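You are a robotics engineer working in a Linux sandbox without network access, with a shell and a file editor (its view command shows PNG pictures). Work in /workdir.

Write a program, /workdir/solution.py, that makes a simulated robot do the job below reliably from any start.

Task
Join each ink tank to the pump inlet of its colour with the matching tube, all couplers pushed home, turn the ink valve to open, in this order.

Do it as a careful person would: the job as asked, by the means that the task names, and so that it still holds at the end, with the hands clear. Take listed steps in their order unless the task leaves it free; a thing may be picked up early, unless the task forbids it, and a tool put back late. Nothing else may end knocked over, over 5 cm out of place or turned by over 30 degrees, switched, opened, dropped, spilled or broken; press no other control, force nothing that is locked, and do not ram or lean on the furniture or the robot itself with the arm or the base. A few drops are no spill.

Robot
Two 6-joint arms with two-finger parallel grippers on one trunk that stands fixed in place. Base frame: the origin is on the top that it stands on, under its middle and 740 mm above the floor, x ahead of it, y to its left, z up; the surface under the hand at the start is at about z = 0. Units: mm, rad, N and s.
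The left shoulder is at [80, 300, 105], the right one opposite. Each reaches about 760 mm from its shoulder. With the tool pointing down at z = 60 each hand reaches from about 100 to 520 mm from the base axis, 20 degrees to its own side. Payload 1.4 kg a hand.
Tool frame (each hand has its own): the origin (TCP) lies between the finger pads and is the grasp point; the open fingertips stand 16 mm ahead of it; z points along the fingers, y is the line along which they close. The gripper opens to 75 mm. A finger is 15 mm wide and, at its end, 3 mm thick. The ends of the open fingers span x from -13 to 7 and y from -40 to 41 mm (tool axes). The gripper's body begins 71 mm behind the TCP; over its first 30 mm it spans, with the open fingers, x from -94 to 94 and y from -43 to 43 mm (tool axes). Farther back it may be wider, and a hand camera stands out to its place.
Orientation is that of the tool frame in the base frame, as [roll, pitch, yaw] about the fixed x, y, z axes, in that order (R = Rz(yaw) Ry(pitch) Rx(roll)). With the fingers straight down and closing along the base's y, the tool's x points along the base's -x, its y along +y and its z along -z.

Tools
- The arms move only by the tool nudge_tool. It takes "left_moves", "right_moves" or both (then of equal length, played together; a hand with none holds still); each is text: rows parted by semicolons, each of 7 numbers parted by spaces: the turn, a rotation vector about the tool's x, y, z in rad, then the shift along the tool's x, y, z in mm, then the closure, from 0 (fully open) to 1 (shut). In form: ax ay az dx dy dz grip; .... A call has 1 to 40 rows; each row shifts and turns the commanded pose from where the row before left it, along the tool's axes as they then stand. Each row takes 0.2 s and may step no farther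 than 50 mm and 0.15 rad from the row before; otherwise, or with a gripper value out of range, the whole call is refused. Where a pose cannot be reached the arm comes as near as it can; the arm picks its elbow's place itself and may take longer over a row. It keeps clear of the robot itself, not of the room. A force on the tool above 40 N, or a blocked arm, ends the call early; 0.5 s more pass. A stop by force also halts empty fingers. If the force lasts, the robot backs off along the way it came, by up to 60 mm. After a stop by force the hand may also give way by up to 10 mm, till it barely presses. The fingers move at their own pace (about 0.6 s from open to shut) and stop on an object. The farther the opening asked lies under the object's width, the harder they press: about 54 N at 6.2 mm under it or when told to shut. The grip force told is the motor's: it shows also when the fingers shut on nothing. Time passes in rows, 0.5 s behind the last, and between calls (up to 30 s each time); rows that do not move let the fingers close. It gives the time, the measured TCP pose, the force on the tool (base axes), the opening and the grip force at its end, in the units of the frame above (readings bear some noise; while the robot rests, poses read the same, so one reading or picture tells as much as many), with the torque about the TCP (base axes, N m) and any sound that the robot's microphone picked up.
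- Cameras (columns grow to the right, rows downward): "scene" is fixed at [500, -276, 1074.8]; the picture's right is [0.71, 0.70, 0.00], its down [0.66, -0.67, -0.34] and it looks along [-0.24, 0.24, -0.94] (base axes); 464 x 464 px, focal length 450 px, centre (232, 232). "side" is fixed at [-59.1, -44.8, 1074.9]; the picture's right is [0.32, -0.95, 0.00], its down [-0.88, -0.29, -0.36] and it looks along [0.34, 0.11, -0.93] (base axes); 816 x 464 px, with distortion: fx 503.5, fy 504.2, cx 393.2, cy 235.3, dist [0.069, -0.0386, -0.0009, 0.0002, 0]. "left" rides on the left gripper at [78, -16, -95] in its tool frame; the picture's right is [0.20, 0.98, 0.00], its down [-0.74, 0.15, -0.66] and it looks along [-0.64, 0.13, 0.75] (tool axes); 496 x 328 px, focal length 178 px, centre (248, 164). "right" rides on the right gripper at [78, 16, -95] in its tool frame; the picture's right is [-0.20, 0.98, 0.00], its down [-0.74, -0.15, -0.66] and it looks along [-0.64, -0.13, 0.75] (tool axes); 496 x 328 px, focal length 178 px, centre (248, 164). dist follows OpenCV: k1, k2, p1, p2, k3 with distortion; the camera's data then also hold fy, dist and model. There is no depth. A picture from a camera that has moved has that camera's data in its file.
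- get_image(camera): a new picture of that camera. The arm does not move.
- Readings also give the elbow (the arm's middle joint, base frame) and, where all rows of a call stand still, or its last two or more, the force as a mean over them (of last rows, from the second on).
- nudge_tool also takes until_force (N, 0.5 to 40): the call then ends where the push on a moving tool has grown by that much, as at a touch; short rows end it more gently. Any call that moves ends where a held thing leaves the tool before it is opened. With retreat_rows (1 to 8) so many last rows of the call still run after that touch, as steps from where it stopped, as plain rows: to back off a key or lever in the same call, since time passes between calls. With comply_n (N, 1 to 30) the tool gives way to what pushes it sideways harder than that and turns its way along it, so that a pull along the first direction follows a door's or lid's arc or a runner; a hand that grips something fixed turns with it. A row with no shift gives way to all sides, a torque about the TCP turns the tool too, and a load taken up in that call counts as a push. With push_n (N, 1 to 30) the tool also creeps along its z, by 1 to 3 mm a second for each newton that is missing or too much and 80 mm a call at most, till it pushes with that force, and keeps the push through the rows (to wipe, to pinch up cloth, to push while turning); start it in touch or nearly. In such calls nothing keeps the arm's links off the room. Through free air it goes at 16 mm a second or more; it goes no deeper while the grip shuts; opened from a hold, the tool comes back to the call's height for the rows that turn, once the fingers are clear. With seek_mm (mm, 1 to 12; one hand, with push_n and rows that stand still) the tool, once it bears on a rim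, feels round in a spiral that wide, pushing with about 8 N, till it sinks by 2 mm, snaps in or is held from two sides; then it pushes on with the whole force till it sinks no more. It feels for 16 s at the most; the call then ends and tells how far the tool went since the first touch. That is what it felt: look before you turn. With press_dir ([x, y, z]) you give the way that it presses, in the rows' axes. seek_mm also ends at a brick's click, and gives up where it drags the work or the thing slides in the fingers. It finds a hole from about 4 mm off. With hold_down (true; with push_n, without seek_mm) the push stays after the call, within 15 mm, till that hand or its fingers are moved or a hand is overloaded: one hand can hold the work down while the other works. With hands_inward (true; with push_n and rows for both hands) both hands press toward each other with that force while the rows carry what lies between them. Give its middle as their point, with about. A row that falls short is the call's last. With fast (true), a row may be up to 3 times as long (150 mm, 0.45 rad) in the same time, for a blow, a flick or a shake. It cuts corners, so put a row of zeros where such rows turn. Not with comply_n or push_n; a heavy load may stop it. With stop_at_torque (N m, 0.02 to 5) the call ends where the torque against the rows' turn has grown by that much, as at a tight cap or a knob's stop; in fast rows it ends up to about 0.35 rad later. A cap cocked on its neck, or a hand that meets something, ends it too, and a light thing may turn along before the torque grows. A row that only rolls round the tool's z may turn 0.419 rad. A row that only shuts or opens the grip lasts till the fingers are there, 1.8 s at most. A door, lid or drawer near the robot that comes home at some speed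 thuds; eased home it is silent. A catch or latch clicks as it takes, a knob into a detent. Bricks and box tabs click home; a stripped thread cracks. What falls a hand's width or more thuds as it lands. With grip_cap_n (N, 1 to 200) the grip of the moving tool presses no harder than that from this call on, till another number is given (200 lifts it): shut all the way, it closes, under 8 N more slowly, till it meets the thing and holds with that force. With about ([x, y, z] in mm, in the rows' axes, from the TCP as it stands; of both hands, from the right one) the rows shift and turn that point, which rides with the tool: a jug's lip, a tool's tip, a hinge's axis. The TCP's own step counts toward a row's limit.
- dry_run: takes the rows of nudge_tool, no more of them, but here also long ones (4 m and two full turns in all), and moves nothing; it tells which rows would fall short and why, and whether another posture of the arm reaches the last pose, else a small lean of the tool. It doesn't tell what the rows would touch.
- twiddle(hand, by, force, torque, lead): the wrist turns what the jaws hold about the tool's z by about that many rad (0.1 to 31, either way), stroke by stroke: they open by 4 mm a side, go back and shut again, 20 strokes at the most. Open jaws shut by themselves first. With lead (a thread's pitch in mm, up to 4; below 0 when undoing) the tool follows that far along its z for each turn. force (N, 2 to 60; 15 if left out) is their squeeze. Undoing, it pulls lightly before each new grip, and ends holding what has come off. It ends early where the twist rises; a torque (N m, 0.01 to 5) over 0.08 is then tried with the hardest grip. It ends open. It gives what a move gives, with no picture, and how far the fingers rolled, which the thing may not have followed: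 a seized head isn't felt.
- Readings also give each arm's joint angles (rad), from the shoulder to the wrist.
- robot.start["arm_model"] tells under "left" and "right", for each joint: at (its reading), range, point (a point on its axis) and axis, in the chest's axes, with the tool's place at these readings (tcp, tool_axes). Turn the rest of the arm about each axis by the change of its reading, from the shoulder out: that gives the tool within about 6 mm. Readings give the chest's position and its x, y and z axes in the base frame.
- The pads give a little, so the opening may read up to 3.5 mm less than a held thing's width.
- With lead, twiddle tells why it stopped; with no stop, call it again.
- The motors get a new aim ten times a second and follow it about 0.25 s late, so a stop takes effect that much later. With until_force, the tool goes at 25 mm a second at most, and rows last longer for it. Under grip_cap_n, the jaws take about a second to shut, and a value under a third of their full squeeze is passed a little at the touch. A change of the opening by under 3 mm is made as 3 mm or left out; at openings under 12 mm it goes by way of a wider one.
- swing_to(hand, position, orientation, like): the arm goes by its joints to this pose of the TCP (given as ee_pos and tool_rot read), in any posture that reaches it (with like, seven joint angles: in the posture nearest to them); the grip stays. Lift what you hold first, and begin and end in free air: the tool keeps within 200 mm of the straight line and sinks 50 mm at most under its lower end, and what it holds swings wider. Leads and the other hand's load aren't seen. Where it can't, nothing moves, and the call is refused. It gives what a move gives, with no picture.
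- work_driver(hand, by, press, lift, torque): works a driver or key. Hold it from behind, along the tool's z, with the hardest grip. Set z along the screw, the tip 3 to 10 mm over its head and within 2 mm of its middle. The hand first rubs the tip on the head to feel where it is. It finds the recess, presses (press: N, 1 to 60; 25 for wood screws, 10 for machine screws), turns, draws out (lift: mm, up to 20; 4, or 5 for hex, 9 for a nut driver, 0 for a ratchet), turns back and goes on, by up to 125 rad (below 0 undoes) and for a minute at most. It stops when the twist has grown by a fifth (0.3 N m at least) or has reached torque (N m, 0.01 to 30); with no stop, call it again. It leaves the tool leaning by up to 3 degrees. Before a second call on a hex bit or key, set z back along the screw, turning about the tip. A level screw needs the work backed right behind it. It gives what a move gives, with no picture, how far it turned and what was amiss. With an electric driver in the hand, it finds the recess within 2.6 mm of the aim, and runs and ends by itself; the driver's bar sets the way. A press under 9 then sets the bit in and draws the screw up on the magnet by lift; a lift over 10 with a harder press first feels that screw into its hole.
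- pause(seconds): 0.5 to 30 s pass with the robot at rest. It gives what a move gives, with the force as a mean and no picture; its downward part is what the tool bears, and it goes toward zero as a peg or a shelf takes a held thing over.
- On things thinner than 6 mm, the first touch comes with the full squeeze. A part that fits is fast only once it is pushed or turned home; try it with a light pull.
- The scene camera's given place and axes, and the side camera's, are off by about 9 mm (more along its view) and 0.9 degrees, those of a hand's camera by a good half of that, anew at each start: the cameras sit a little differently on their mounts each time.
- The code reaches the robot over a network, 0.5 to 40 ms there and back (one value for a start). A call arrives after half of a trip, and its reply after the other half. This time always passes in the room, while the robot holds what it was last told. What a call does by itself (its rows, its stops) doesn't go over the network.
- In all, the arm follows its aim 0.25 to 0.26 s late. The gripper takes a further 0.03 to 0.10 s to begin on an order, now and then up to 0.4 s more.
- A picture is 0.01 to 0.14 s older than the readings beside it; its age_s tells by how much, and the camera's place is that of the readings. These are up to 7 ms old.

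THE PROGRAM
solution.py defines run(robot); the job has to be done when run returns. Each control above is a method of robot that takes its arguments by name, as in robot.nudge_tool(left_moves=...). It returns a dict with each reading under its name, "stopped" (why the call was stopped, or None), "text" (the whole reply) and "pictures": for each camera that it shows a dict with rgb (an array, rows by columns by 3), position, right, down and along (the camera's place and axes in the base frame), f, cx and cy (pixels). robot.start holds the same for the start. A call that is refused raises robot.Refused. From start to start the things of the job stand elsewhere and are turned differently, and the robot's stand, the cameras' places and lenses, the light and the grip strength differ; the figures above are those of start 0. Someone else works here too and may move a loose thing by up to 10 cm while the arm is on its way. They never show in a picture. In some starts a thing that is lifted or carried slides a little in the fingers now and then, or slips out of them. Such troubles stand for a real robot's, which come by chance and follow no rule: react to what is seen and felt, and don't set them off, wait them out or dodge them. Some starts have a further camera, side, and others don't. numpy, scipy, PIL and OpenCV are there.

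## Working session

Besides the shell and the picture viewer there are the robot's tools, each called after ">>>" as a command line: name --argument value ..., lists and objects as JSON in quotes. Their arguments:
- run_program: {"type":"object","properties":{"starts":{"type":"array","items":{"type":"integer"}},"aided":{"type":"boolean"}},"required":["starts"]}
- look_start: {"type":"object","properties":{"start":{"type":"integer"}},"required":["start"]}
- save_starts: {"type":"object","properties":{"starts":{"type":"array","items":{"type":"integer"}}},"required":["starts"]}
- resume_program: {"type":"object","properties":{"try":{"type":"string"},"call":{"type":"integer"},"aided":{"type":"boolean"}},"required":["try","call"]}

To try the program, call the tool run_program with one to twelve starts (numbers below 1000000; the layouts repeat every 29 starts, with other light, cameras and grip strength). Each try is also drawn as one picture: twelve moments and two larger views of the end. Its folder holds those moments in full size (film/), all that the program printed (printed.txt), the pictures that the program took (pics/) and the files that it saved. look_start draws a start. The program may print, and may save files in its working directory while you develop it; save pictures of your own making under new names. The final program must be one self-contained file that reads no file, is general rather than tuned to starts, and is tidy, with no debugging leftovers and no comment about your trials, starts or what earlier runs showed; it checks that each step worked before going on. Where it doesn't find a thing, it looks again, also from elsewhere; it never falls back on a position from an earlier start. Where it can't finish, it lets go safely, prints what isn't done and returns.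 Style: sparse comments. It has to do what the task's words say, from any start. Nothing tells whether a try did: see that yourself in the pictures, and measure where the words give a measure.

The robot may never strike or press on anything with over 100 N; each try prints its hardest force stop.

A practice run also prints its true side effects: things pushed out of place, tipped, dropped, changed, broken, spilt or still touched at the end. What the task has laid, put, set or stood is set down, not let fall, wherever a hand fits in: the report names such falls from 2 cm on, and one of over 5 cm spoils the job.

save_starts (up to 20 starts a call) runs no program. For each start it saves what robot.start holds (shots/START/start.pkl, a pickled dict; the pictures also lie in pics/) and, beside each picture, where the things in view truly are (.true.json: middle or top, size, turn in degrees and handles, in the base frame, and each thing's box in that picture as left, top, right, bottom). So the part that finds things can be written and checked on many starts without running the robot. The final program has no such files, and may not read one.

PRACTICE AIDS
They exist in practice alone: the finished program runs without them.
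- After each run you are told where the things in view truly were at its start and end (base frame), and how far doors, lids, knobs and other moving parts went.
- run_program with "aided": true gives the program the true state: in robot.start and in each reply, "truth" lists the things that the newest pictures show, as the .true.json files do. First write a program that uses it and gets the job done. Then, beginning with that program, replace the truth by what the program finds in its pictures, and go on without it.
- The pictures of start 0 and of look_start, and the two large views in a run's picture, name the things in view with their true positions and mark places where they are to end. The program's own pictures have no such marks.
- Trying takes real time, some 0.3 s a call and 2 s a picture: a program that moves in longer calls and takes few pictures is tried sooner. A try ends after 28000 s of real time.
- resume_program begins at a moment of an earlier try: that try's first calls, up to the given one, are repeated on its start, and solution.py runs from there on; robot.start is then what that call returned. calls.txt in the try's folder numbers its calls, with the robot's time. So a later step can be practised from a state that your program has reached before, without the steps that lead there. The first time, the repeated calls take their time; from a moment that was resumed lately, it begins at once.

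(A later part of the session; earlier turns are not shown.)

```bash
cd /workdir; sed -n 1,330p src/e_job.py
```

```text
class Grasp(namedtuple("Grasp", "lean turn hold along slack")):
    """The hand's lean and its turn from the coupler's heading.

    The tool point hold meets the axis at along; the hand may come to rest too high by slack.
    """

    def on(self, coupler):
        tool = tool_pose((0, 0, 0), coupler.yaw + self.turn, self.lean)
        return shifted(tool, coupler.at(self.along) - tool[:3, :3] @ self.hold)


# The gripper's body needs the greater lean to clear the tanks, and the lesser one to clear the table.
PLUG_GRASPS = [Grasp(0.63, 0, (1.5, 0, 9.5), -5, 2), Grasp(0.735, 0, (1.5, 0, 10), -8.5, 2)]
SEATED_GRASP = Grasp(0.87, 0, (1.5, 0, 9), -7, 0)
SHIFT_GRASPS = [Grasp(lean, turn, (1, 0, 12), -3, 4) for turn in (0, np.pi) for lean in (0.45, 0.15, 0.65, -0.2)]
TUBE_GRASPS = [Grasp(lean, turn, (1, 0, 13), 0, 1) for turn in (0, np.pi) for lean in (0.45, 0.15, 0.65)]
TUBE_OPENING = 4.0

# "plug" takes a coupler to its socket. "shift" lays it at a spot, for a better grasp. "tug" does so with a piece
# of the tube, where the fingers cannot get at the coupler.
Step = namedtuple("Step", "kind arm coupler grasp task spot")
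EFFORT = {"plug": 0, "shift": 35, "tug": 90}
# Side is 1 if the socket is the left one of its colour, else -1. Anchor is where the tube's other end is.
Task = namedtuple("Task", "socket side anchor tied")


def plug_pose(held, socket, offset=(0, 0, 0), lean=0.0):
    """The tool pose that brings the held coupler's nose to the socket's mouth, plus an offset and more lean."""
    turn = tool_pose((0, 0, 0), 0, np.arctan2(held.axis[2], -held.axis[0]))[:3, :3]
    turn = rot(-Y * lean) @ rot(np.cross(turn @ held.axis, X)) @ turn
    return pose(turn, socket_at(socket) + offset - turn @ held.at(NOSE_END))


def extra_lean(panel, held, socket, most):
    """The least lean that keeps the hand clear when the held coupler is home, or None."""
    for lean in np.arange(0, most, 0.01):
        if panel.clearance(plug_pose(held, socket, X * HOME_DEPTH, lean)) > 4:
            return lean
    return None


def under_arch(sockets, coupler):
    """How much a tube between these sockets would be in the way of grasping the coupler."""
    half = np.ptp(SOCKET_Y[sockets]) / 2
    depth = np.sqrt(2 * (TUBE_LENGTH / np.pi) ** 2 - half ** 2)
    x, y, _ = coupler.at(-15) - (-36, SOCKET_Y[sockets].mean(), 0)
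    beyond = (np.hypot(min(x, 0) / depth, y / half) - 1) * min(depth, half)
    return max(np.exp(-(beyond / 25) ** 2), 0.6 * (beyond < 0))


def nearest_first(arms, y):
    return sorted(arms, key=lambda arm: -arm.side * (y + arm.model[7]))


def check_hold(arm):
    if not 11 < arm.opening < 16:
        raise Trouble(f"the {arm.name} hand does not hold the coupler")


class Insertion:
    """Feels for a socket's mouth with the held coupler, and pushes the coupler home."""

    # Force, added lean and added yaw. Pushing a little downward as well spares the wrist.
    PUSHES = ((16, 0, 0), (20, 0, 0), (23, 0.03, 0), (26, 0.06, 0), (26, 0.06, 0.04), (26, 0.06, -0.04), (28, 0.09, 0))

    def __init__(self, arm, held, socket, lean):
        self.arm, self.held, self.socket, self.lean = arm, held, socket, lean
        self.tip, self.turn = held.at(NOSE_END), self.target(0, 0, 0)[:3, :3]
        self.grid = lattice(*[np.arange(-6, 6.1, 0.5)] * 2)
        radius = np.linalg.norm(self.grid, axis=-1)
        self.belief = np.exp(-radius ** 2 / 3) + 0.05 * np.exp(-radius ** 2 / 18)
        self.depths, arm.snapped = [0.0], False

    def target(self, *offset):
        return plug_pose(self.held, self.socket, offset, self.lean)

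    def nose(self, tool):
        return carry(tool, self.tip) - socket_at(self.socket)

    def push(self, force, down=0.15, lean=0.0, yaw=0.0):
        self.arm.press(self.tip, rot((0, -lean, yaw)) @ self.turn, force * (X - down * Z))
        note('    push', force, self.nose(self.arm.tool), wrench(self.arm, self.tip), 'SNAP' * self.arm.snapped)  #dbg
        return self.arm.snapped

    def drive(self):
        """Pushes harder and harder. Tells whether the coupler snapped in."""
        for force, lean, yaw in self.PUSHES:
            if self.arm.snapped:
                break
            self.push(force, 0.35, lean, yaw)
        self.push(12)
        return self.push(0)

    def touch(self):
        """Tries the likeliest place of the mouth. Tells whether the coupler is in the socket."""
        arm, face = self.arm, np.median(self.depths)
        aim = self.grid.reshape(-1, 2)[np.argmax(cv2.GaussianBlur(self.belief, (0, 0), 2.5))]
        arm.move(self.target(-14, *aim), self.target(-5, *aim), pace=4)
        miss = np.clip(self.nose(arm.tool)[1:] - aim, -6, 6)
        arm.move(self.target(face + 1.5, *(aim - miss)), pace=2.5, free=False)
        note('   touch', aim, miss, self.nose(arm.tool))  #dbg
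        check_hold(arm)
        self.push(5)
        first = self.nose(arm.tool)[0]
        self.push(11)
        seen = self.nose(arm.loaded_tool(X * 11))
        note('    seen', seen)  #dbg
        if seen[0] > face + 2.5 or self.nose(arm.tool)[0] > first + 3.5:
            if self.drive() or self.nose(arm.tool)[0] > face + 6.5:
                return True
        else:
            self.push(0)
        self.belief *= 1 - 0.85 * np.exp(-(np.linalg.norm(self.grid - seen[1:], axis=-1) / 1.7) ** 4)
        self.depths.append(np.clip(seen[0], -2.5, 2.5))
        arm.move(shifted(arm.tool, -12 * X), pace=6)
        return False


class Planner:
    """Chooses the next step from what a set of views shows."""

    def __init__(self, arms, panel, views, daring):
        self.arms, self.panel, self.daring = arms, panel, daring
        self.scene = Scene(views, panel)

    def can_grasp(self, arm, grasp, coupler, skip):
        tool = grasp.on(coupler)
        return (self.scene.obstruction(tool, skip) < grasp.slack + self.daring and self.panel.clearance(tool) > 2
                and arm.reaches(tool, shifted(tool, Z * 50)))

    def can_plug(self, arm, held, socket):
        lean = extra_lean(self.panel, held, socket, 0.025)
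        tool = plug_pose(held, socket, X * HOME_DEPTH, lean or 0)
        return lean is not None and arm.reaches(tool, shifted(tool, (-60, 0, 50)))

    def pluggers(self, coupler, socket):
        arms = nearest_first(self.arms, (SOCKET_Y[socket] + coupler.centre[1]) / 2)
        return [(arm, grasp) for arm, grasp in itertools.product(arms, PLUG_GRASPS)
                if self.can_plug(arm, coupler.moved(inv(grasp.on(coupler))), socket)]

    def plugs(self, coupler, task):
        for arm, grasp in self.pluggers(coupler, task.socket):
            if self.can_grasp(arm, grasp, coupler, self.scene.part(coupler, -99, 30)):
                yield Step("plug", arm, coupler, grasp, task, None)

    def spots(self, coupler, task, skip):
        """Places to lay the coupler, best first: those from which it can be plugged even if the tube turns it."""
        rated = []
        for x, apart in itertools.product(range(-85, -210, -20), range(60, 620, 20)):
            place = np.array([x, task.anchor[1] + task.side * apart, BODY_R])
            span = np.linalg.norm(place - task.anchor)
            ease = task.side * min(0.0047 * apart - 0.0035 * (x + 70), 1.3)
            if abs(place[1]) > 400 or task.tied and span > 270:
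                continue
            sprung = Coupler(coupler.colour, place + (12, 8 * task.side, 0), heading(ease))
            for share in (1, 0.5, 0):
                spot = Coupler(coupler.colour, place, heading(ease * share))
                cost = (40 * self.scene.crowding(spot, skip) + spot.apart(coupler) / 10 + abs(x + 115) / 6
                        + 15 * abs(ease) * abs(share - 0.5) + max(100 - apart, 0, span - 200) / 2)
                rated.append((cost, spot, sprung))
        rated = sorted(rated, key=lambda entry: entry[0])[:150]
        pluggers = self.pluggers(Coupler(coupler.colour, (0, 0, 0), X), task.socket)
        for demands in (2, 1, 0):
            for _, *outcomes in rated:
                if all(any(self.can_grasp(*plugger, outcome, skip) for plugger in pluggers)
                       for outcome in outcomes[:demands]):
                    yield outcomes[0]

    def holds(self, grasps, coupler, skip):
        return [(arm, grasp) for grasp in grasps for arm in nearest_first(self.arms, coupler.centre[1])
                if self.can_grasp(arm, grasp, coupler, skip)]

    def shifts(self, coupler, task):
        holds = self.holds(SHIFT_GRASPS, coupler, self.scene.part(coupler, -99, 30))
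        moving = self.scene.part(coupler, -99, TUBE_LENGTH)
        for spot in self.spots(coupler, task, moving) if holds else ():
            for arm, grasp in holds:
                if self.can_grasp(arm, grasp, spot, moving):
                    yield Step("shift", arm, coupler, grasp, task, spot)

    def tugs(self, end, task):
        """End is a loose coupler or, if that is not in sight, the one at the tube's other end."""
        run, loose = self.scene.runs[end], end in self.scene.loose
        moving = self.scene.part(end, -99 if loose else TUBE_LENGTH / 2, 999)
        for k in range(2, len(run) - 1) if loose else range(len(run) - 3, 20, -1):
            to_tail = k * STRIDE if loose else TUBE_LENGTH - k * STRIDE
            piece = Coupler(end.colour, (*run[k, :2], max(TUBE_R, run[k, 2] - 5)),
                            unit(run[k - 1] - run[k + 1]) * (1 if loose else -1))
            holds = self.holds(TUBE_GRASPS, piece, self.scene.part(end, k * STRIDE - 45, k * STRIDE + 45))
            for spot in self.spots(piece, task, moving) if holds else ():
                spot = Coupler(end.colour, (*spot.at(-min(to_tail - TAIL_END, 60))[:2], TUBE_R + 3), spot.axis)
                if task.tied and np.linalg.norm(spot.centre - task.anchor) > 0.9 * (TUBE_LENGTH - to_tail):
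                    continue
                for arm, grasp in holds:
                    if spot.apart(piece) > 40 and self.can_grasp(arm, grasp, spot, moving):
                        yield Step("tug", arm, piece, grasp, task, spot)

    def tasks(self, colour):
        """What is left to do for a tube, by coupler; its left end is for the left socket."""
        free, ends = self.panel.free(colour), [end for end in self.scene.runs if end.colour == colour]
        if len(free) == 1:
            anchor = ends[0].centre
            return {ends[-1]: Task(free[0], np.sign(SOCKET_Y[free[0]] - anchor[1]), anchor, True)}
        if len(free) == 2 and len(ends) == 2:
            left, right = ends
            if np.cross(left.axis + right.axis + X / 2, left.centre - right.centre)[2] < 0:
                left, right = right, left
            return {left: Task(free[0], 1, right.centre, False), right: Task(free[1], -1, left.centre, False)}
        if len(free) == 2 and ends:
            anchor = self.scene.runs[ends[0]][-1]
            side = 1 if ends[0].centre[1] > anchor[1] else -1
            return {ends[0]: Task(free[side < 0], side, anchor, False)}
        return {}

    def cost(self, coupler, task):
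        """A begun tube comes first; then one that lies free, will cover no coupler and will not cross itself."""
        crowding = 20 * self.scene.crowding(coupler, self.scene.part(coupler, -99, TUBE_LENGTH))
        if task.tied:
            return min(crowding, 30) - 80
        crosses = (SOCKET_Y[task.socket] - task.anchor[1]) * task.side < 0
        drag = max(0, np.linalg.norm(socket_at(task.socket) - task.anchor) - 200)
        covered = sum(under_arch(self.panel.free(coupler.colour), other) for other in self.scene.loose
                      if other.colour != coupler.colour)
        return crowding + 90 * crosses + drag / 8 + 25 * covered

    def steps(self, colours, tries):
        """Possible steps, best first. What has been tried often comes later."""
        rated = []
        for colour in colours:
            for end, task in self.tasks(colour).items():
                ways = {"tug": self.tugs}
                if end in self.scene.loose:
                    ways.update(plug=self.plugs, shift=self.shifts)
                cost = self.cost(end, task) + 10 * tries[colour].total()
                note(' option', cs(end), 'to', SOCKET_Y[task.socket], f'cost {cost:.0f}')  #dbg
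                rated += [(cost + EFFORT[kind] + 25 * tries[colour][kind], way(end, task)) for kind, way in ways.items()]
        for _, steps in sorted(rated, key=lambda pair: pair[0]):
            yield from itertools.islice(steps, 3)


class Job:
    def __init__(self, robot):
        self.panel = Panel()
        self.arms = [Arm(robot, name, self.panel) for name in SIDES]
        self.views, self.tries = [], {colour: Counter() for colour in COLOURS}

    def use(self, arm):
        for other in self.arms:
            if other is not arm:
                other.park()
        return arm

    def find_panel(self):
        for _ in range(3):
            for arm in self.arms[::-1]:
                self.views += self.use(arm).calibrate()
            colours = all(len(arm.sightings) >= 3 for arm in self.arms) and read_colours(self.views)
            if colours:
                self.panel.colours = colours
                return
        raise Trouble("the sockets were not found")

    def look_from(self, arm, places, lean=0.0):
        views = []
        for place in places:
            target = arm.leant(place, 0, lean)
            if target is not None:
                self.use(arm).travel(target, FULL_OPENING)
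                views.append(arm.look())
        return views

    def survey(self, variant=0):
        """New views of the whole table; each variant looks from other places."""
        back, aside = SURVEY_SHIFTS[variant % len(SURVEY_SHIFTS)]
        self.views = []
        for arm in sorted(self.arms, key=lambda arm: arm.parked):
            places = [(x - back, arm.side * (y + aside), z) for x, y, z in TABLE_LOOKS]
            self.views += self.look_from(arm, places[::1 if arm.parked else -1])

    def glance(self, y):
        """New views of the table around this y."""
        arm = min(nearest_first(self.arms, y), key=lambda arm: arm.parked or arm.side * (y + arm.model[7]) < -40)
        way = 1 if arm.tool[1, 3] < y else -1
        self.views = self.look_from(arm, [(-150, y - 70 * way, 130), (-85, y, 130), (-150, y + 70 * way, 130)])

    def choose(self, steps):
        """The first of the steps that the arm can get to without meeting the robot itself, or None."""
        for step in steps:
            if self.use(step.arm).clears_itself(*step.arm.route(step.grasp.on(step.coupler))):
                return step
        return None

    def pick(self, step):
        """Takes the coupler up. Returns it in the tool frame."""
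        arm, coupler = step.arm, step.coupler
        for height in (45, 20):
            above_it = shifted(step.grasp.on(coupler), Z * height - 8 * coupler.axis * np.cos(step.grasp.turn))
            if height == 45:
                arm.travel(above_it, GRASP_OPENING)
            else:
                arm.move(above_it, pace=15)
            miss = arm.tool[:3, 3] - above_it[:3, 3]
            view = arm.look()
            coupler = refit(view, coupler)
            if coupler is None:
                raise Trouble(f"the {step.coupler.colour} coupler is not where it was seen")
            note('  pre', height, cs(coupler), f'{nose_first([view], coupler):.2f}', miss)  #dbg
            mark(coupler)  #dbg
        arm.settle(step.grasp.on(coupler), np.clip(0.6 * miss, -1.5, 1.5))
        arm.set_opening(0)
        note('  closed', arm.opening, dg(difference(arm.tool, step.grasp.on(coupler))))  #dbg
        check_hold(arm)
        held = coupler.moved(inv(arm.tool))
        arm.move(shifted(arm.tool, Z * (CARRY_Z - coupler.centre[2])), pace=15)
        check_hold(arm)
        return Coupler(held.colour, held.centre * [1, 0, 1], unit(held.axis * [1, 0, 1]))

    @staticmethod
    def pinch(step):
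        """Takes a piece of tube up with a light grip. Returns it in the tool frame."""
        arm, tool = step.arm, step.grasp.on(step.coupler)
        arm.travel(shifted(tool, Z * 45), GRASP_OPENING)
        arm.look()
        arm.settle(tool)
        arm.set_opening(TUBE_OPENING)
        note('  pinched', arm.opening, arm.reply[arm.name + '_finger_force'])  #dbg
        arm.move(shifted(arm.tool, Z * (CARRY_Z - step.coupler.centre[2])), pace=15)
        return step.coupler.moved(inv(tool))
```

```bash
cd /workdir; sed -n 330,560p src/e_job.py; cat dev.py; cat x5.py
```

```text
        return step.coupler.moved(inv(tool))

    @staticmethod
    def bring(arm, held, target):
        """Carries the coupler, low and clear of the plugged ones, to a tool pose."""
        def on_the_way(tool):
            coupler = held.moved(tool)
            return shifted(tool, (min(0, CARRY_X - NOSE_END - coupler.centre[0]), 0, CARRY_Z - coupler.centre[2]))

        arm.move(on_the_way(arm.tool), on_the_way(target), target, pace=20)

    def measure(self, arm, held, socket):
        """Finds the coupler in the fingers, with the table behind it."""
        targets = [plug_pose(held, socket, (CARRY_X, 0, 0), lean) for lean in (-0.45, -0.3, -0.15, 0)]
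        self.bring(arm, held, next((t for t in targets if arm.reaches(t) and self.panel.clearance(t) > 6), targets[-1]))
        check_hold(arm)
        found = fit_held(arm.look(), held, (2.5, 0.04))
        note('  held', cs(held), '->', cs(found), arm.opening)  #dbg
        mark(found.moved(arm.tool))  #dbg
        if found.quality < 0.45:
            raise Trouble(f"the {held.colour} coupler does not sit well in the fingers")
        return found

    def plug(self, arm, held, socket):
        for _ in range(4):
            held = self.measure(arm, held, socket)
            lean = extra_lean(self.panel, held, socket, 0.075)
            if lean is None:
                raise Trouble("the hand would touch a tank")
            insertion = Insertion(arm, held, socket, lean)
            arm.move(insertion.target(-40, 0, 8), insertion.target(-16, 0, 0), pace=15)
            arm.look()
            try:
                if any(insertion.touch() for _ in range(6)):
                    return
            except Stopped:
                check_hold(arm)
        raise Trouble(f"the {held.colour} coupler does not go in")

    def push_home(self, arm, socket, depth):
        """Takes a new hold of a coupler that is in its socket, and pushes it in."""
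        coupler = seated(self.panel.colours[socket], socket, depth)
        tool = SEATED_GRASP.on(coupler)
        self.use(arm).travel(shifted(tool, (-15, 0, 30)), GRASP_OPENING)
        arm.look()
        arm.settle(tool)
        arm.set_opening(0)
        try:
            check_hold(arm)
            Insertion(arm, coupler.moved(inv(arm.tool)), socket, 0).drive()
        finally:
            self.let_go(arm)

    def lay(self, arm, held, grasp, spot):
        tool = grasp.on(spot)
        tool = shifted(tool, Z * max(0, spot.centre[2] + 1 - held.moved(tool).centre[2]))
        self.bring(arm, held, shifted(tool, Z * 25))
        arm.move(tool, pace=8, free=False)

    @staticmethod
    def let_go(arm):
        arm.set_opening(max(GRASP_OPENING, arm.opening + 8 * (arm.grip == 1)))
        back = -heading(yaw_of(arm.tool)) * np.hypot(*arm.tool[:2, 2])
        arm.move(shifted(arm.tool, 18 * back + 14 * Z), shifted(arm.tool, 40 * back + 50 * Z), pace=12)

    def take(self, step):
        """Does a step. If it fails, what is in the hand goes back to where it lay."""
        note('STEP', step.kind, step.arm.name, cs(step.coupler), 'to', SOCKET_Y[step.task.socket], step.grasp[:2], step.spot and cs(step.spot), 't', step.arm.reply['t'])  #dbg
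        arm, socket, tries = self.use(step.arm), step.task.socket, self.tries[step.coupler.colour]
        tries[step.kind] += 1
        try:
            held = self.pinch(step) if step.kind == "tug" else self.pick(step)
            if step.kind == "plug":
                self.plug(arm, held, socket)
                self.panel.plugged.add(socket)
                tries.clear()
            else:
                self.lay(arm, held, step.grasp, step.spot)
        except Trouble:
            if arm.grip == 1 and arm.opening > 2 and arm.tool[2, 3] > step.coupler.centre[2] + 22:
                self.lay(arm, step.coupler.moved(inv(step.grasp.on(step.coupler))), step.grasp, step.coupler)
            raise
        finally:
            self.let_go(arm)
        if step.kind == "plug" and not arm.snapped:
            self.push_home(arm, socket, HOME_DEPTH - 2)

    def all_home(self):
        """Looks at every socket; pushes in a coupler that stands out, and frees a socket that has lost its own."""
        self.survey()
        sound = True
        for socket, colour in enumerate(self.panel.colours):
            arm, y = nearest_first(self.arms, SOCKET_Y[socket])[0], SOCKET_Y[socket]
            out, views = standing_out(self.views, colour, socket), []
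            for place in ((-60, y, 110), (-40, y + 15, 120), (-90, y - 15, 110)):
                if out is None or out > 2.5:
                    views += self.look_from(arm, [place])
                    out = standing_out(views, colour, socket)
            note('  seat', socket, colour, out, len(views))  #dbg
            if out is None:
                self.panel.plugged.discard(socket)
                sound = False
            elif out > 2.5:
                self.push_home(arm, socket, HOME_DEPTH - out)
                sound &= not arm.snapped
        return sound

    def next_step(self, last):
        """Goes on with the tube of the last step if it can, else with any."""
        colour = last and last.coupler.colour
        if last and self.panel.free(colour) and self.tries[colour].total() < 3:
            y = SOCKET_Y[last.task.socket]
            if last.task.socket in self.panel.plugged:
                self.glance(np.clip(last.task.anchor[1], y - 250, y + 250))
            else:
                self.glance((last.spot or last.coupler).centre[1])
            planner = Planner(self.arms, self.panel, self.views, 0)
            if sum(end.colour == colour for end in planner.scene.runs) == 2:
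                steps = planner.steps([colour], self.tries)
                step = self.choose(itertools.takewhile(lambda step: step.kind != "tug", steps))
                if step:
                    return step
        for variant in range(len(SURVEY_SHIFTS)):
            if last or variant:
                self.survey(variant)
            step = self.choose(Planner(self.arms, self.panel, self.views, 2 * variant).steps(COLOURS, self.tries))
            if step:
                return step
        return None

    def join_tubes(self):
        step = None
        for _ in range(70):
            try:
                if len(self.panel.plugged) == len(SOCKET_Y) and self.all_home():
                    return
                if len(self.panel.plugged) < len(SOCKET_Y):
                    step = self.next_step(step)
                    if step is None:
                        break
                    self.take(step)
            except Trouble as trouble:
                print(f"Trying again: {trouble}.")
                note('TROUBLE', trouble)  #dbg
        missing = [colour for colour in COLOURS if self.panel.free(colour)]
        raise Trouble(f"these tubes are not joined: {', '.join(missing)}" if missing else "a coupler may not be home")

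    def find_lever(self, arm):
        for x, y, z in ((-40, 20, 170), (-60, 0, 150), (-20, 35, 180), (-40, -20, 170)):
            for view in self.look_from(arm, [(x, y * arm.side, z)]):
                bearing = lever_bearing(view)
                note('  lever', bearing and np.degrees(bearing))  #dbg
                if bearing is not None:
                    return bearing
        raise Trouble("the valve's lever was not found")

    def lever_hand(self):
        """An arm, and a turn of its tool, with which the fingertips can follow the lever."""
        places = [HUB + LEVER_REACH * heading(bearing) + Z * z for bearing in (-0.9, -2, -3) for z in (0, 35)]
        for lean, arm, yaw in itertools.product((0.45, 0.6, 0.75), self.arms[::-1], (0.35, 0, 0.7)):
            tools = [tool_pose(place, -arm.side * yaw, lean) for place in places]
            if arm.reaches(*tools) and min(map(self.panel.clearance, tools)) > 5:
                return arm, tools[0][:3, :3]
        raise Trouble("the valve is out of reach")

    def push_lever(self, arm, turn, bearing):
        """Pushes the lever round with the shut fingers till it meets its stop."""
        def place(angle):
            return HUB + LEVER_REACH * heading(angle) - 1.5 * Z

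        def angle_now():
            return bearing_of(carry(arm.tool, pad) - HUB)

        pad, force = Z * 12, 0
        start = pose(turn, place(bearing + 0.6) - turn @ pad)
        arm.travel(shifted(start, Z * 35), 0)
        arm.move(start, pace=8)
        for _ in range(30):
            angle = angle_now()
            arm.press(pad, turn, force * heading(angle - 0.1 - np.pi / 2), place(angle - 0.15) - carry(arm.tool, pad))
            note('    turn', force, np.degrees(angle_now()).round(), carry(arm.tool, pad), wrench(arm, pad), arm.reply['text'].split('left_ee')[0][:80], arm.reply['text'].split('chest axes')[-1][50:150])  #dbg
            if angle - angle_now() < 0.06:
                force += 1.5
            if force > (6 if angle < LEVER_OPEN + 0.5 else 14) or angle < LEVER_OPEN:
                break
        arm.press(pad, turn, 0 * X)
        back = pose(turn, place(angle_now() + 0.3) - turn @ pad)
        arm.move(back, shifted(back, Z * 45), pace=10)

    def open_valve(self):
        arm, turn = self.lever_hand()
        for _ in range(5):
            bearing = self.find_lever(arm)
            if bearing < LEVER_OPEN + 0.08:
                return
            try:
                self.push_lever(arm, turn, bearing)
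            except Stopped:
                arm.move(shifted(arm.tool, Z * 45))
        raise Trouble("the valve does not turn")


def run(robot):
    job = Job(robot)
    try:
        job.find_panel()
        job.join_tubes()
        job.open_valve()
    except (Trouble, robot.Refused) as trouble:
        print(f"Not done: {trouble}; the valve is not open.")
        note('FAILED', trouble)  #dbg
    for arm in job.arms:
        try:
            arm.park()
        except (Trouble, robot.Refused) as trouble:
            print(f"The {arm.name} arm is not drawn back: {trouble}.")


import pickle, time, traceback, resource
np.set_printoptions(precision=1, suppress=True, linewidth=200)
LOG = []; CALLS = [0]
def note(*a):
    with open('out.txt', 'a') as f: print(f'[{CALLS[0]}]', *a, file=f)
def dg(d): return np.r_[d[:3], np.degrees(d[3:])]
def cs(c): return f'{c.colour} {c.centre} yaw {np.degrees(c.yaw):.0f} pit {np.degrees(np.arcsin(c.axis[2])):.1f} q {c.quality:.2f}'
def wrench(a, p):
    f = np.array(a.reply[a.name + '_wrist_force']); return np.r_[f, np.array(a.reply[a.name + '_ft_torque']) - np.cross(a.tool[:3, :3] @ p, f) / 1000]
def flush(v):
    if hasattr(v, 'entry'): v.entry.update(camera=v.camera, tracked=getattr(v, 'tracked', None), mount=v.mount, opening=v.opening, f=v.focal, c=v.centre + .5)
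View.__del__ = flush
import weakref
ALIVE = weakref.WeakSet()
def keep(a, v):
    v.entry = dict(n=CALLS[0], arm=a.name, q=a.q.copy(), command=a.command.copy(), model=a.model.copy(), local=a.local.copy(), plugged=set(a.panel.plugged), marks=[])
    LOG.append(v.entry); flush(v); ALIVE.add(v)
    if len(LOG) % 10 == 0: dump()
def mark(c): LOG[-1]['marks'].append((c.colour, c.centre, c.axis, c.quality))
def dump():
    for v in list(ALIVE): flush(v)
    pickle.dump(LOG, open('log.pkl', 'wb'))
class Cap(BaseException): pass
T0 = time.time(); CAP_REAL = 2900
class Proxy:
    def __init__(self, r): self.r = r; self.start = r.start; self.Refused = r.Refused
    def __getattr__(self, k):
        f = getattr(self.r, k)
        def g(**kw):
            CALLS[0] += 1
            if time.time() - T0 > CAP_REAL: raise Cap()
            return f(**kw)
        return g
run_real = run
def run(robot):
    t = time.time()
    try: (globals().get('experiment') or run_real)(Proxy(robot))
    except Cap: note('FAILED cap')
    except Exception: note(traceback.format_exc()); print('CRASH')
    finally: note('END', round(time.time() - t), 'cpu', round(time.process_time()), 'MB', resource.getrusage(0).ru_maxrss // 1024); dump()

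def experiment(robot):
    job = Job(robot); L, R = job.arms
    # self-collision map, with the raw model
    R.park(); rng = np.random.default_rng(0); D = []
    L.move(tool_pose((-145, 250, 110), 0, 0.3))
    while len(D) < 500:
        p = np.array([rng.uniform(-330, -90), rng.uniform(60, 540), rng.choice([12, 12, 60, 105])])
        t = tool_pose(p, rng.uniform(-1.7, 1.7), rng.choice([0, 0.15, 0.45, 0.63, 0.735]))
        q = L.solve(t, L.chain.zero, 0.03)
        if q is None or q[2] < 2.2: continue
        qs = list(np.linspace(L.q, q, 7)[1:])
        txt = robot.dry_run(left_moves=';'.join(L.rows(qs)[:40]))['text']
        D.append((q, txt, len(L.rows(qs))))
    pickle.dump(D, open('selfc.pkl', 'wb'))
    job.find_panel()
    scene = Scene(job.views, job.panel)
    out = []
    for colour in COLOURS:
        ends = [e for e in scene.runs if e.colour == colour]
        run = max((scene.runs[e] for e in ends), key=len)
        out.append((abs(ends[0].centre[1] + ends[-1].centre[1] + 2 * L.model[7]), colour, run))
    for n, (_, colour, run) in enumerate(sorted(out, key=lambda o: o[0])):
        k = min(20, len(run) - 2)
        piece = Coupler(colour, (*run[k, :2], TUBE_R), unit((run[k + 1] - run[k - 1]) * [1, 1, 0]))
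        yb = piece.centre[1] + L.model[7]
        goal = np.array([-365, piece.centre[1] * (1 if n < 2 else 0.85), 0]) if abs(yb) < 230 else np.array([-320, np.sign(yb) * 500 - L.model[7], 0])
        shift = (goal - piece.centre) * [1, 1, 0]
        done = False
        for arm in nearest_first(job.arms, piece.centre[1]):
            for g in [Grasp(lean, turn, (1, 0, 13), 0, 1) for lean in (0.15, 0, 0.3) for turn in (0, np.pi)]:
                t = g.on(piece)
                if done or not arm.reaches(t, shifted(t, shift)): continue
                job.use(arm)
                if not arm.clears_itself(*arm.route(t), shifted(t, shift)): continue
                note('drag', colour, arm.name, cs(piece), shift, g)
                try:
                    arm.travel(shifted(t, Z * 40), GRASP_OPENING); arm.look(); arm.settle(t); arm.set_opening(TUBE_OPENING)
                    note(' pinched', arm.opening, arm.reply[arm.name + '_finger_force'])
                    arm.move(shifted(t, Z * 6), shifted(t, shift + Z * 6), shifted(t, shift + Z * 1), pace=15)
                    job.let_go(arm)
                except Trouble as e: note('T', e)
                robot.get_image(camera='scene')
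                done = True
        if not done: note('no way', colour, cs(piece), shift)
    for a in job.arms: a.park()
    robot.get_image(camera='scene')
    job.survey(1)
    for e in Scene(job.views, job.panel).loose: note('  ', cs(e))
    for a in job.arms: a.park()
```

```bash
cd /workdir; cat sub.py show.py mock.py tr.py pl.py rep.sh; ls; ls runs | tail -30
```

```text
def sub(p,*pairs):
    p='/workdir/src/'+p; s=open(p).read()
    for a,b in pairs:
        assert s.count(a)==1,(p,a,s.count(a))
        s=s.replace(a,b)
    open(p,'w').write(s)
import sys,pickle,glob,os
exec(''.join(open(f).read() for f in sorted(glob.glob('/workdir/src/*.py'))))
from mont import mont
np.set_printoptions(precision=1,suppress=True,linewidth=200)
def note(*a): pass
def mark(*a): pass
def keep(*a): pass
def cs(c): return f'{c.colour} {c.centre} yaw {np.degrees(c.yaw):.0f} pit {np.degrees(np.arcsin(c.axis[2])):.1f} q {c.quality:.2f}'
def load(d):
    f=sorted(glob.glob(f'/workdir/runs/{d}/log.pkl'))[-1]; L=pickle.load(open(f,'rb'))
    P=sorted((p for p in glob.glob(os.path.dirname(f)+'/pics/*.png') if not os.path.basename(p).startswith('000')),key=lambda p:int(os.path.basename(p).split('_')[0]))
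    for e,p in zip(L,P[len(P)-len(L):]): e['file']=p
    return L
def rgb(e): return e['rgb'] if 'rgb' in e else cv2.imread(e['file'])[...,::-1]
def mk(e): return View(dict(rgb=rgb(e),f=e['f'],cx=e['c'][0],cy=e['c'][1]),e['camera'],e['mount'],e['opening'])
def draw(e,crop=None,z=2,marks=True):
    v=mk(e); im=cv2.resize(rgb(e)[...,::-1],None,fx=z,fy=z,interpolation=cv2.INTER_CUBIC)
    def dot(uv,c):
        for p in uv:
            if abs(p).max()<2000: cv2.circle(im,tuple(int(round(x)) for x in (p+.5)*z-.5),1 if z>1 else 0,c,-1)
    if marks:
        dot(v.project(FACE_POINTS[::2]),(0,255,255))
        for m in e.get('marks',[]):
            k=Coupler(*m); dot(v.project(k.centre+k.outline(v,BODY,30)[0]),(0,255,0)); dot(v.project(k.at(np.array([NOSE_END,TAIL_END]))),(0,0,255))
    if crop: im=im[crop[1]*z:crop[3]*z,crop[0]*z:crop[2]*z].copy()
    cv2.putText(im,f"{e.get('n')} {e.get('tracked')}",(3,14),0,.5,(0,0,255),1)
    return im
if __name__=='__main__':
    L=load(sys.argv[1]); idx=eval(sys.argv[2]); crop=eval(sys.argv[3]) if len(sys.argv)>3 else None; z=int(sys.argv[4]) if len(sys.argv)>4 else 1
    ims=[draw(e,crop,z,len(sys.argv)<6) for e in L if e['n'] in idx]
    mont(ims,max(1,min(len(ims),1500//ims[0].shape[1])),'/workdir/v/a.png')
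from show import *
import time
ST=pickle.load(open(sorted(glob.glob('shots/*/start.pkl'))[0],'rb'))
class Mock:
    start=ST
    def __init__(s): s.job=None; s.reply=dict(ST); s.reply.update(stopped=None,text='')
    def dry_run(s,**k): return dict(text='ok')
    def nudge_tool(s,**k):
        (key,rows),=k.items(); n=key.split('_')[0]; a=[a for a in s.job.arms if a.name==n][0]
        T=a.chain.forward(a.command); q=a.q
        for r in rows.split(';'):
            v=np.array(r.split(),float); T=T@pose(rot(v[:3]),v[3:6]); q=a.chain.inverse(T,q,-1)
        j=np.zeros(7); j[a.chain.used]=q
        s.reply.update({n+'_ee_pos':T[:3,3],n+'_tool_rot':Rotation.from_matrix(T[:3,:3]).as_euler('xyz'),n+'_joint angles':j,n+'_opening':max(13.4,75*(1-v[6])),n+'_wrist_force':[0,0,0]})
        return s.reply
    def get_image(s,camera): return ST
def job_from(L,views):
    r=Mock(); j=Job(r); r.job=j
    for a in j.arms: a.model=[e for e in L if e['arm']==a.name][-1]['model'].copy(); a.sightings=[]
    j.panel.colours='cyan black magenta black cyan magenta yellow white green white green yellow'.split()
    j.views=[mk(e) for e in views]; j.panel.plugged|=views[-1].get('plugged',set())
    return j
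from mock import *
COL=dict(black=(0,0,0),cyan=(255,200,0),magenta=(255,0,255),yellow=(0,220,255),white=(255,255,255),green=(0,160,0))
def plan(S,extra=(),title=''):
    im=np.full((380,1000,3),170,np.uint8); f=lambda p:(int(500-p[1]),int(20-p[0])); g=lambda p:(int(500-p[1]),int(375-p[2]))
    cv2.line(im,f((0,333)),f((0,-333)),(60,60,60),1)
    for e,p in S.runs.items():
        for q in p: cv2.circle(im,f(q),3,COL[e.colour],-1); cv2.circle(im,g(q),2,COL[e.colour],-1)
        cv2.line(im,f(e.at(-9)),f(e.at(9)),COL[e.colour],13); cv2.line(im,f(e.at(14)),f(e.at(25)),(90,90,90),3)
    for e in extra:
        if e is not None: cv2.arrowedLine(im,f(e.at(-14)),f(e.at(25)),(0,0,255),2,tipLength=.3)
    cv2.putText(im,title,(3,14),0,.5,(0,0,255),1)
    return im
def scene(run,a,b):
    L=load(run); V=[e for e in L if a<e['n']<=b and e['opening']>70]; j=job_from(L,V)
    t=time.process_time(); S=Scene(j.views,j.panel); print(len(V),'views',round(time.process_time()-t,1),[(e.colour[:2],len(p)) for e,p in S.runs.items()])
    return plan(S,title=f'{run} {b}'),j,S
if __name__=='__main__':
    ims=[scene(*a)[0] for a in eval(sys.argv[1])]
    mont(ims,2,'v/a.png')
from tr import *
import show
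def go(run,a,b,kinds=None):
    L=load(run); V=[e for e in L if a<e['n']<=b and e['opening']>70]; j=job_from(L,V)
    t=time.process_time(); P=Planner(j.arms,j.panel,j.views,0); t1=time.process_time()
    st=next((s for s in P.steps(COLOURS,j.tries) if not kinds or s.kind in kinds),None)
    print(run,b,len(V),'scene %.1f plan %.1f'%(t1-t,time.process_time()-t1), st and (st.kind,st.arm.name,cs(st.coupler),SOCKET_Y[st.task.socket],st.grasp[:2],st.spot and cs(st.spot)))
    return plan(P.scene,(st.coupler,st.spot) if st else (),f'{run} {b} {st and st.kind}')
if __name__=='__main__':
    mont([go(*a) for a in eval(sys.argv[1])],2,'v/a.png')
#!/bin/bash
# rep.sh NNN : short report of a batch
for d in /workdir/runs/$1_start*; do echo "== $(basename $d) $(tail -n1 $d/out.txt) steps: $(grep -c 'STEP plug' $d/out.txt)p $(grep -c 'STEP shift' $d/out.txt)s $(grep -c 'STEP tug' $d/out.txt)t touches $(grep -c ' touch ' $d/out.txt)"; grep "TROUBLE\|STOP\|FAILED\|Error" $d/out.txt | cut -c1-130; grep " seat " $d/out.txt | awk '{printf "%s%s ", $5, ($6>0?"*":"")}'; grep " lever " $d/out.txt | awk '{printf "L%.0f ", $3}'; echo; done
__pycache__
ba.pkl
ba.py
ba2.py
boot.py
boot2.py
boot3.pkl
boot3.py
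build.sh
cs.py
dev.py
e1.py
e2.py
e3.py
e4.py
e5.py
e6.py
e7.py
e8.py
e9.py
ex1.py
ex2.py
ex3.py
ex4.py
ex5.py
exlib.py
fr.py
kin.py
mkres.py
mock.py
mont.py
p1.py
pics
pl.py
plot.py
rep.sh
res.py
rm.py
runs
sc.py
sc2.py
sc3.py
shots
show.py
solution.py
src
src_v1
src_v2
src_v3
st.py
start0
sub.py
t1.py
t2.pkl
t2.py
t3.py
t4.py
t5.py
t6.py
tips.py
tr.py
trk.py
v
x1.py
x2.py
x3.py
x4.py
x5.py
017_start43
017_start45
017_start48
017_start50
017_start52
017_start55
018_start55
019_start55
020_start55
021_start31
021_start55
022_start34
022_start36
023_start34
024_start0
024_start12
024_start3
024_start7
025_start0
026_start0
026_start1
026_start12
026_start2
026_start3
026_start4
026_start5
026_start6
027_start0
027_start12
027_start6
```

View /workdir/start0/pics/000_scene.png

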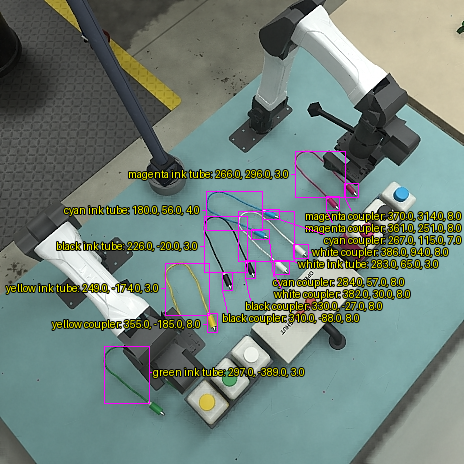

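```bash
cd /workdir; ls shots; ls shots/0 shots/0/pics; cat shots/0/pics/000_scene.true.json | head -c 2500; python3 tr.py "[('026_start%d'%s,0,25) for s in (0,1,2,3,4,5,6,12)]"
```

```text
0
1
10
11
12
13
14
15
16
17
18
19
2
20
21
22
23
24
25
26
27
28
3
4
5
6
7
8
9
shots/0:
pics
start.pkl

shots/0/pics:
000_left.json
000_left.png
000_left.true.json
000_right.json
000_right.png
000_right.true.json
000_scene.json
000_scene.png
000_scene.true.json
000_side.json
000_side.png
000_side.true.json
{"time_s": 0.0, "things": [{"name": "magenta ink tube", "centre": [266.0, 296.0, 3.0], "corners": [[349.0, 317.0, 7.0], [214.0, 327.0, 2.0], [209.0, 277.0, 2.0], [340.0, 254.0, 7.0]], "top_z": 7.0, "box": [295, 151, 345, 197]}, {"name": "magenta coupler", "centre": [370.0, 314.0, 8.0], "size": [15.0, 15.0, 47.0], "yaw": -98.0, "tilt": 90, "foot_top_z": [0.0, 15.0], "box": [344, 183, 358, 197]}, {"name": "magenta coupler", "centre": [361.0, 251.0, 8.0], "size": [15.0, 15.0, 47.0], "yaw": -98.0, "tilt": 90, "foot_top_z": [0.0, 15.0], "box": [326, 196, 339, 210]}, {"name": "cyan ink tube", "centre": [180.0, 56.0, 4.0], "corners": [[264.0, 51.0, 8.0], [247.0, 108.0, 7.0], [119.0, 61.0, 2.0], [136.0, 15.0, 5.0]], "top_z": 8.0, "box": [206, 191, 262, 230]}, {"name": "cyan coupler", "centre": [267.0, 115.0, 7.0], "size": [15.0, 15.0, 47.0], "yaw": -72.0, "tilt": 90, "foot_top_z": [0.0, 15.0], "box": [262, 209, 279, 219]}, {"name": "cyan coupler", "centre": [284.0, 57.0, 8.0], "size": [15.0, 15.0, 47.0], "yaw": -75.0, "tilt": 89, "foot_top_z": [-1.0, 16.0], "box": [251, 229, 269, 239]}, {"name": "white ink tube", "centre": [283.0, 65.0, 3.0], "corners": [[365.0, 95.0, 7.0], [226.0, 87.0, 2.0], [220.0, 46.0, 2.0], [361.0, 30.0, 7.0]], "top_z": 7.0, "box": [238, 211, 294, 261]}, {"name": "white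 coupler", "centre": [386.0, 94.0, 8.0], "size": [15.0, 15.0, 47.0], "yaw": -91.0, "tilt": 90, "foot_top_z": [0.0, 15.0], "box": [293, 244, 308, 258]}, {"name": "white coupler", "centre": [382.0, 30.0, 8.0], "size": [15.0, 15.0, 47.0], "yaw": -91.0, "tilt": 90, "foot_top_z": [0.0, 15.0], "box": [274, 260, 289, 274]}, {"name": "black ink tube", "centre": [226.0, -20.0, 3.0], "corners": [[310.0, -19.0, 7.0], [178.0, 19.0, 2.0], [162.0, -20.0, 2.0], [290.0, -80.0, 7.0]], "top_z": 7.0, "box": [204, 216, 247, 272]}, {"name": "black coupler", "centre": [330.0, -27.0, 8.0], "size": [15.0, 15.0, 47.0], "yaw": -113.0, "tilt": 90, "foot_top_z": [0.0, 15.0], "box": [245, 260, 255, 278]}, {"name": "black coupler", "centre": [310.0, -88.0, 8.0], "size": [15.0, 15.0, 47.0], "yaw": -112.0, "tilt": 90, "foot_top_z": [0.0, 15.0], "box": [222, 272, 232, 290]}, {"name": "yellow ink tube", "centre": [249.0, -174.0, 3.0], "corners": [[335.0, -176.0, 7.0], [202.0, -132.0, 2.0], [185.0, -174.0, 2.0], [309.0, -235.0, 7.0]], "top_z": 7.0, "box": [165, 263, 209, 315]}, {"name": "yellow coupler", "centre": [355.0, -185.0, 8.0], "size": [15.0, 15.0, 47.0], "yaw": -113.0, "tilt": 90, "foot_top_z": [0.0, 112 views 4.2 [('bl', 22), ('bl', 13), ('cy', 8), ('cy', 9), ('ma', 22), ('ma', 22), ('ye', 22), ('ye', 22), ('wh', 22), ('wh', 22), ('gr', 22), ('gr', 22)]
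12 views 3.7 [('bl', 22), ('bl', 10), ('cy', 7), ('cy', 4), ('ma', 8), ('ma', 9), ('ye', 20), ('ye', 10), ('wh', 1), ('wh', 9), ('gr', 13), ('gr', 10)]
12 views 4.5 [('bl', 22), ('bl', 22), ('cy', 22), ('cy', 22), ('ma', 12), ('ma', 22), ('ye', 22), ('ye', 22), ('wh', 22), ('wh', 22), ('gr', 12), ('gr', 10)]
12 views 4.2 [('bl', 22), ('bl', 22), ('cy', 22), ('cy', 22), ('ma', 12), ('ma', 22), ('ye', 13), ('ye', 22), ('wh', 22), ('wh', 22), ('gr', 9), ('gr', 15)]
12 views 4.3 [('bl', 22), ('bl', 22), ('cy', 12), ('cy', 9), ('ma', 22), ('ma', 15), ('ye', 16), ('ye', 22), ('wh', 22), ('wh', 22), ('gr', 22), ('gr', 22)]
12 views 4.2 [('bl', 22), ('bl', 22), ('cy', 22), ('cy', 22), ('ma', 14), ('ma', 13), ('ye', 22), ('ye', 22), ('wh', 13), ('wh', 9), ('gr', 18), ('gr', 19)]
12 views 4.0 [('bl', 22), ('bl', 22), ('cy', 22), ('cy', 22), ('ma', 22), ('ma', 22), ('ye', 12), ('ye', 12), ('wh', 22), ('wh', 22), ('gr', 22), ('gr', 22)]
12 views 3.9 [('bl', 22), ('bl', 21), ('cy', 22), ('cy', 22), ('ma', 15), ('ma', 7), ('ye', 13), ('ye', 10), ('wh', 13), ('wh', 10), ('gr', 22), ('gr', 22)]
```

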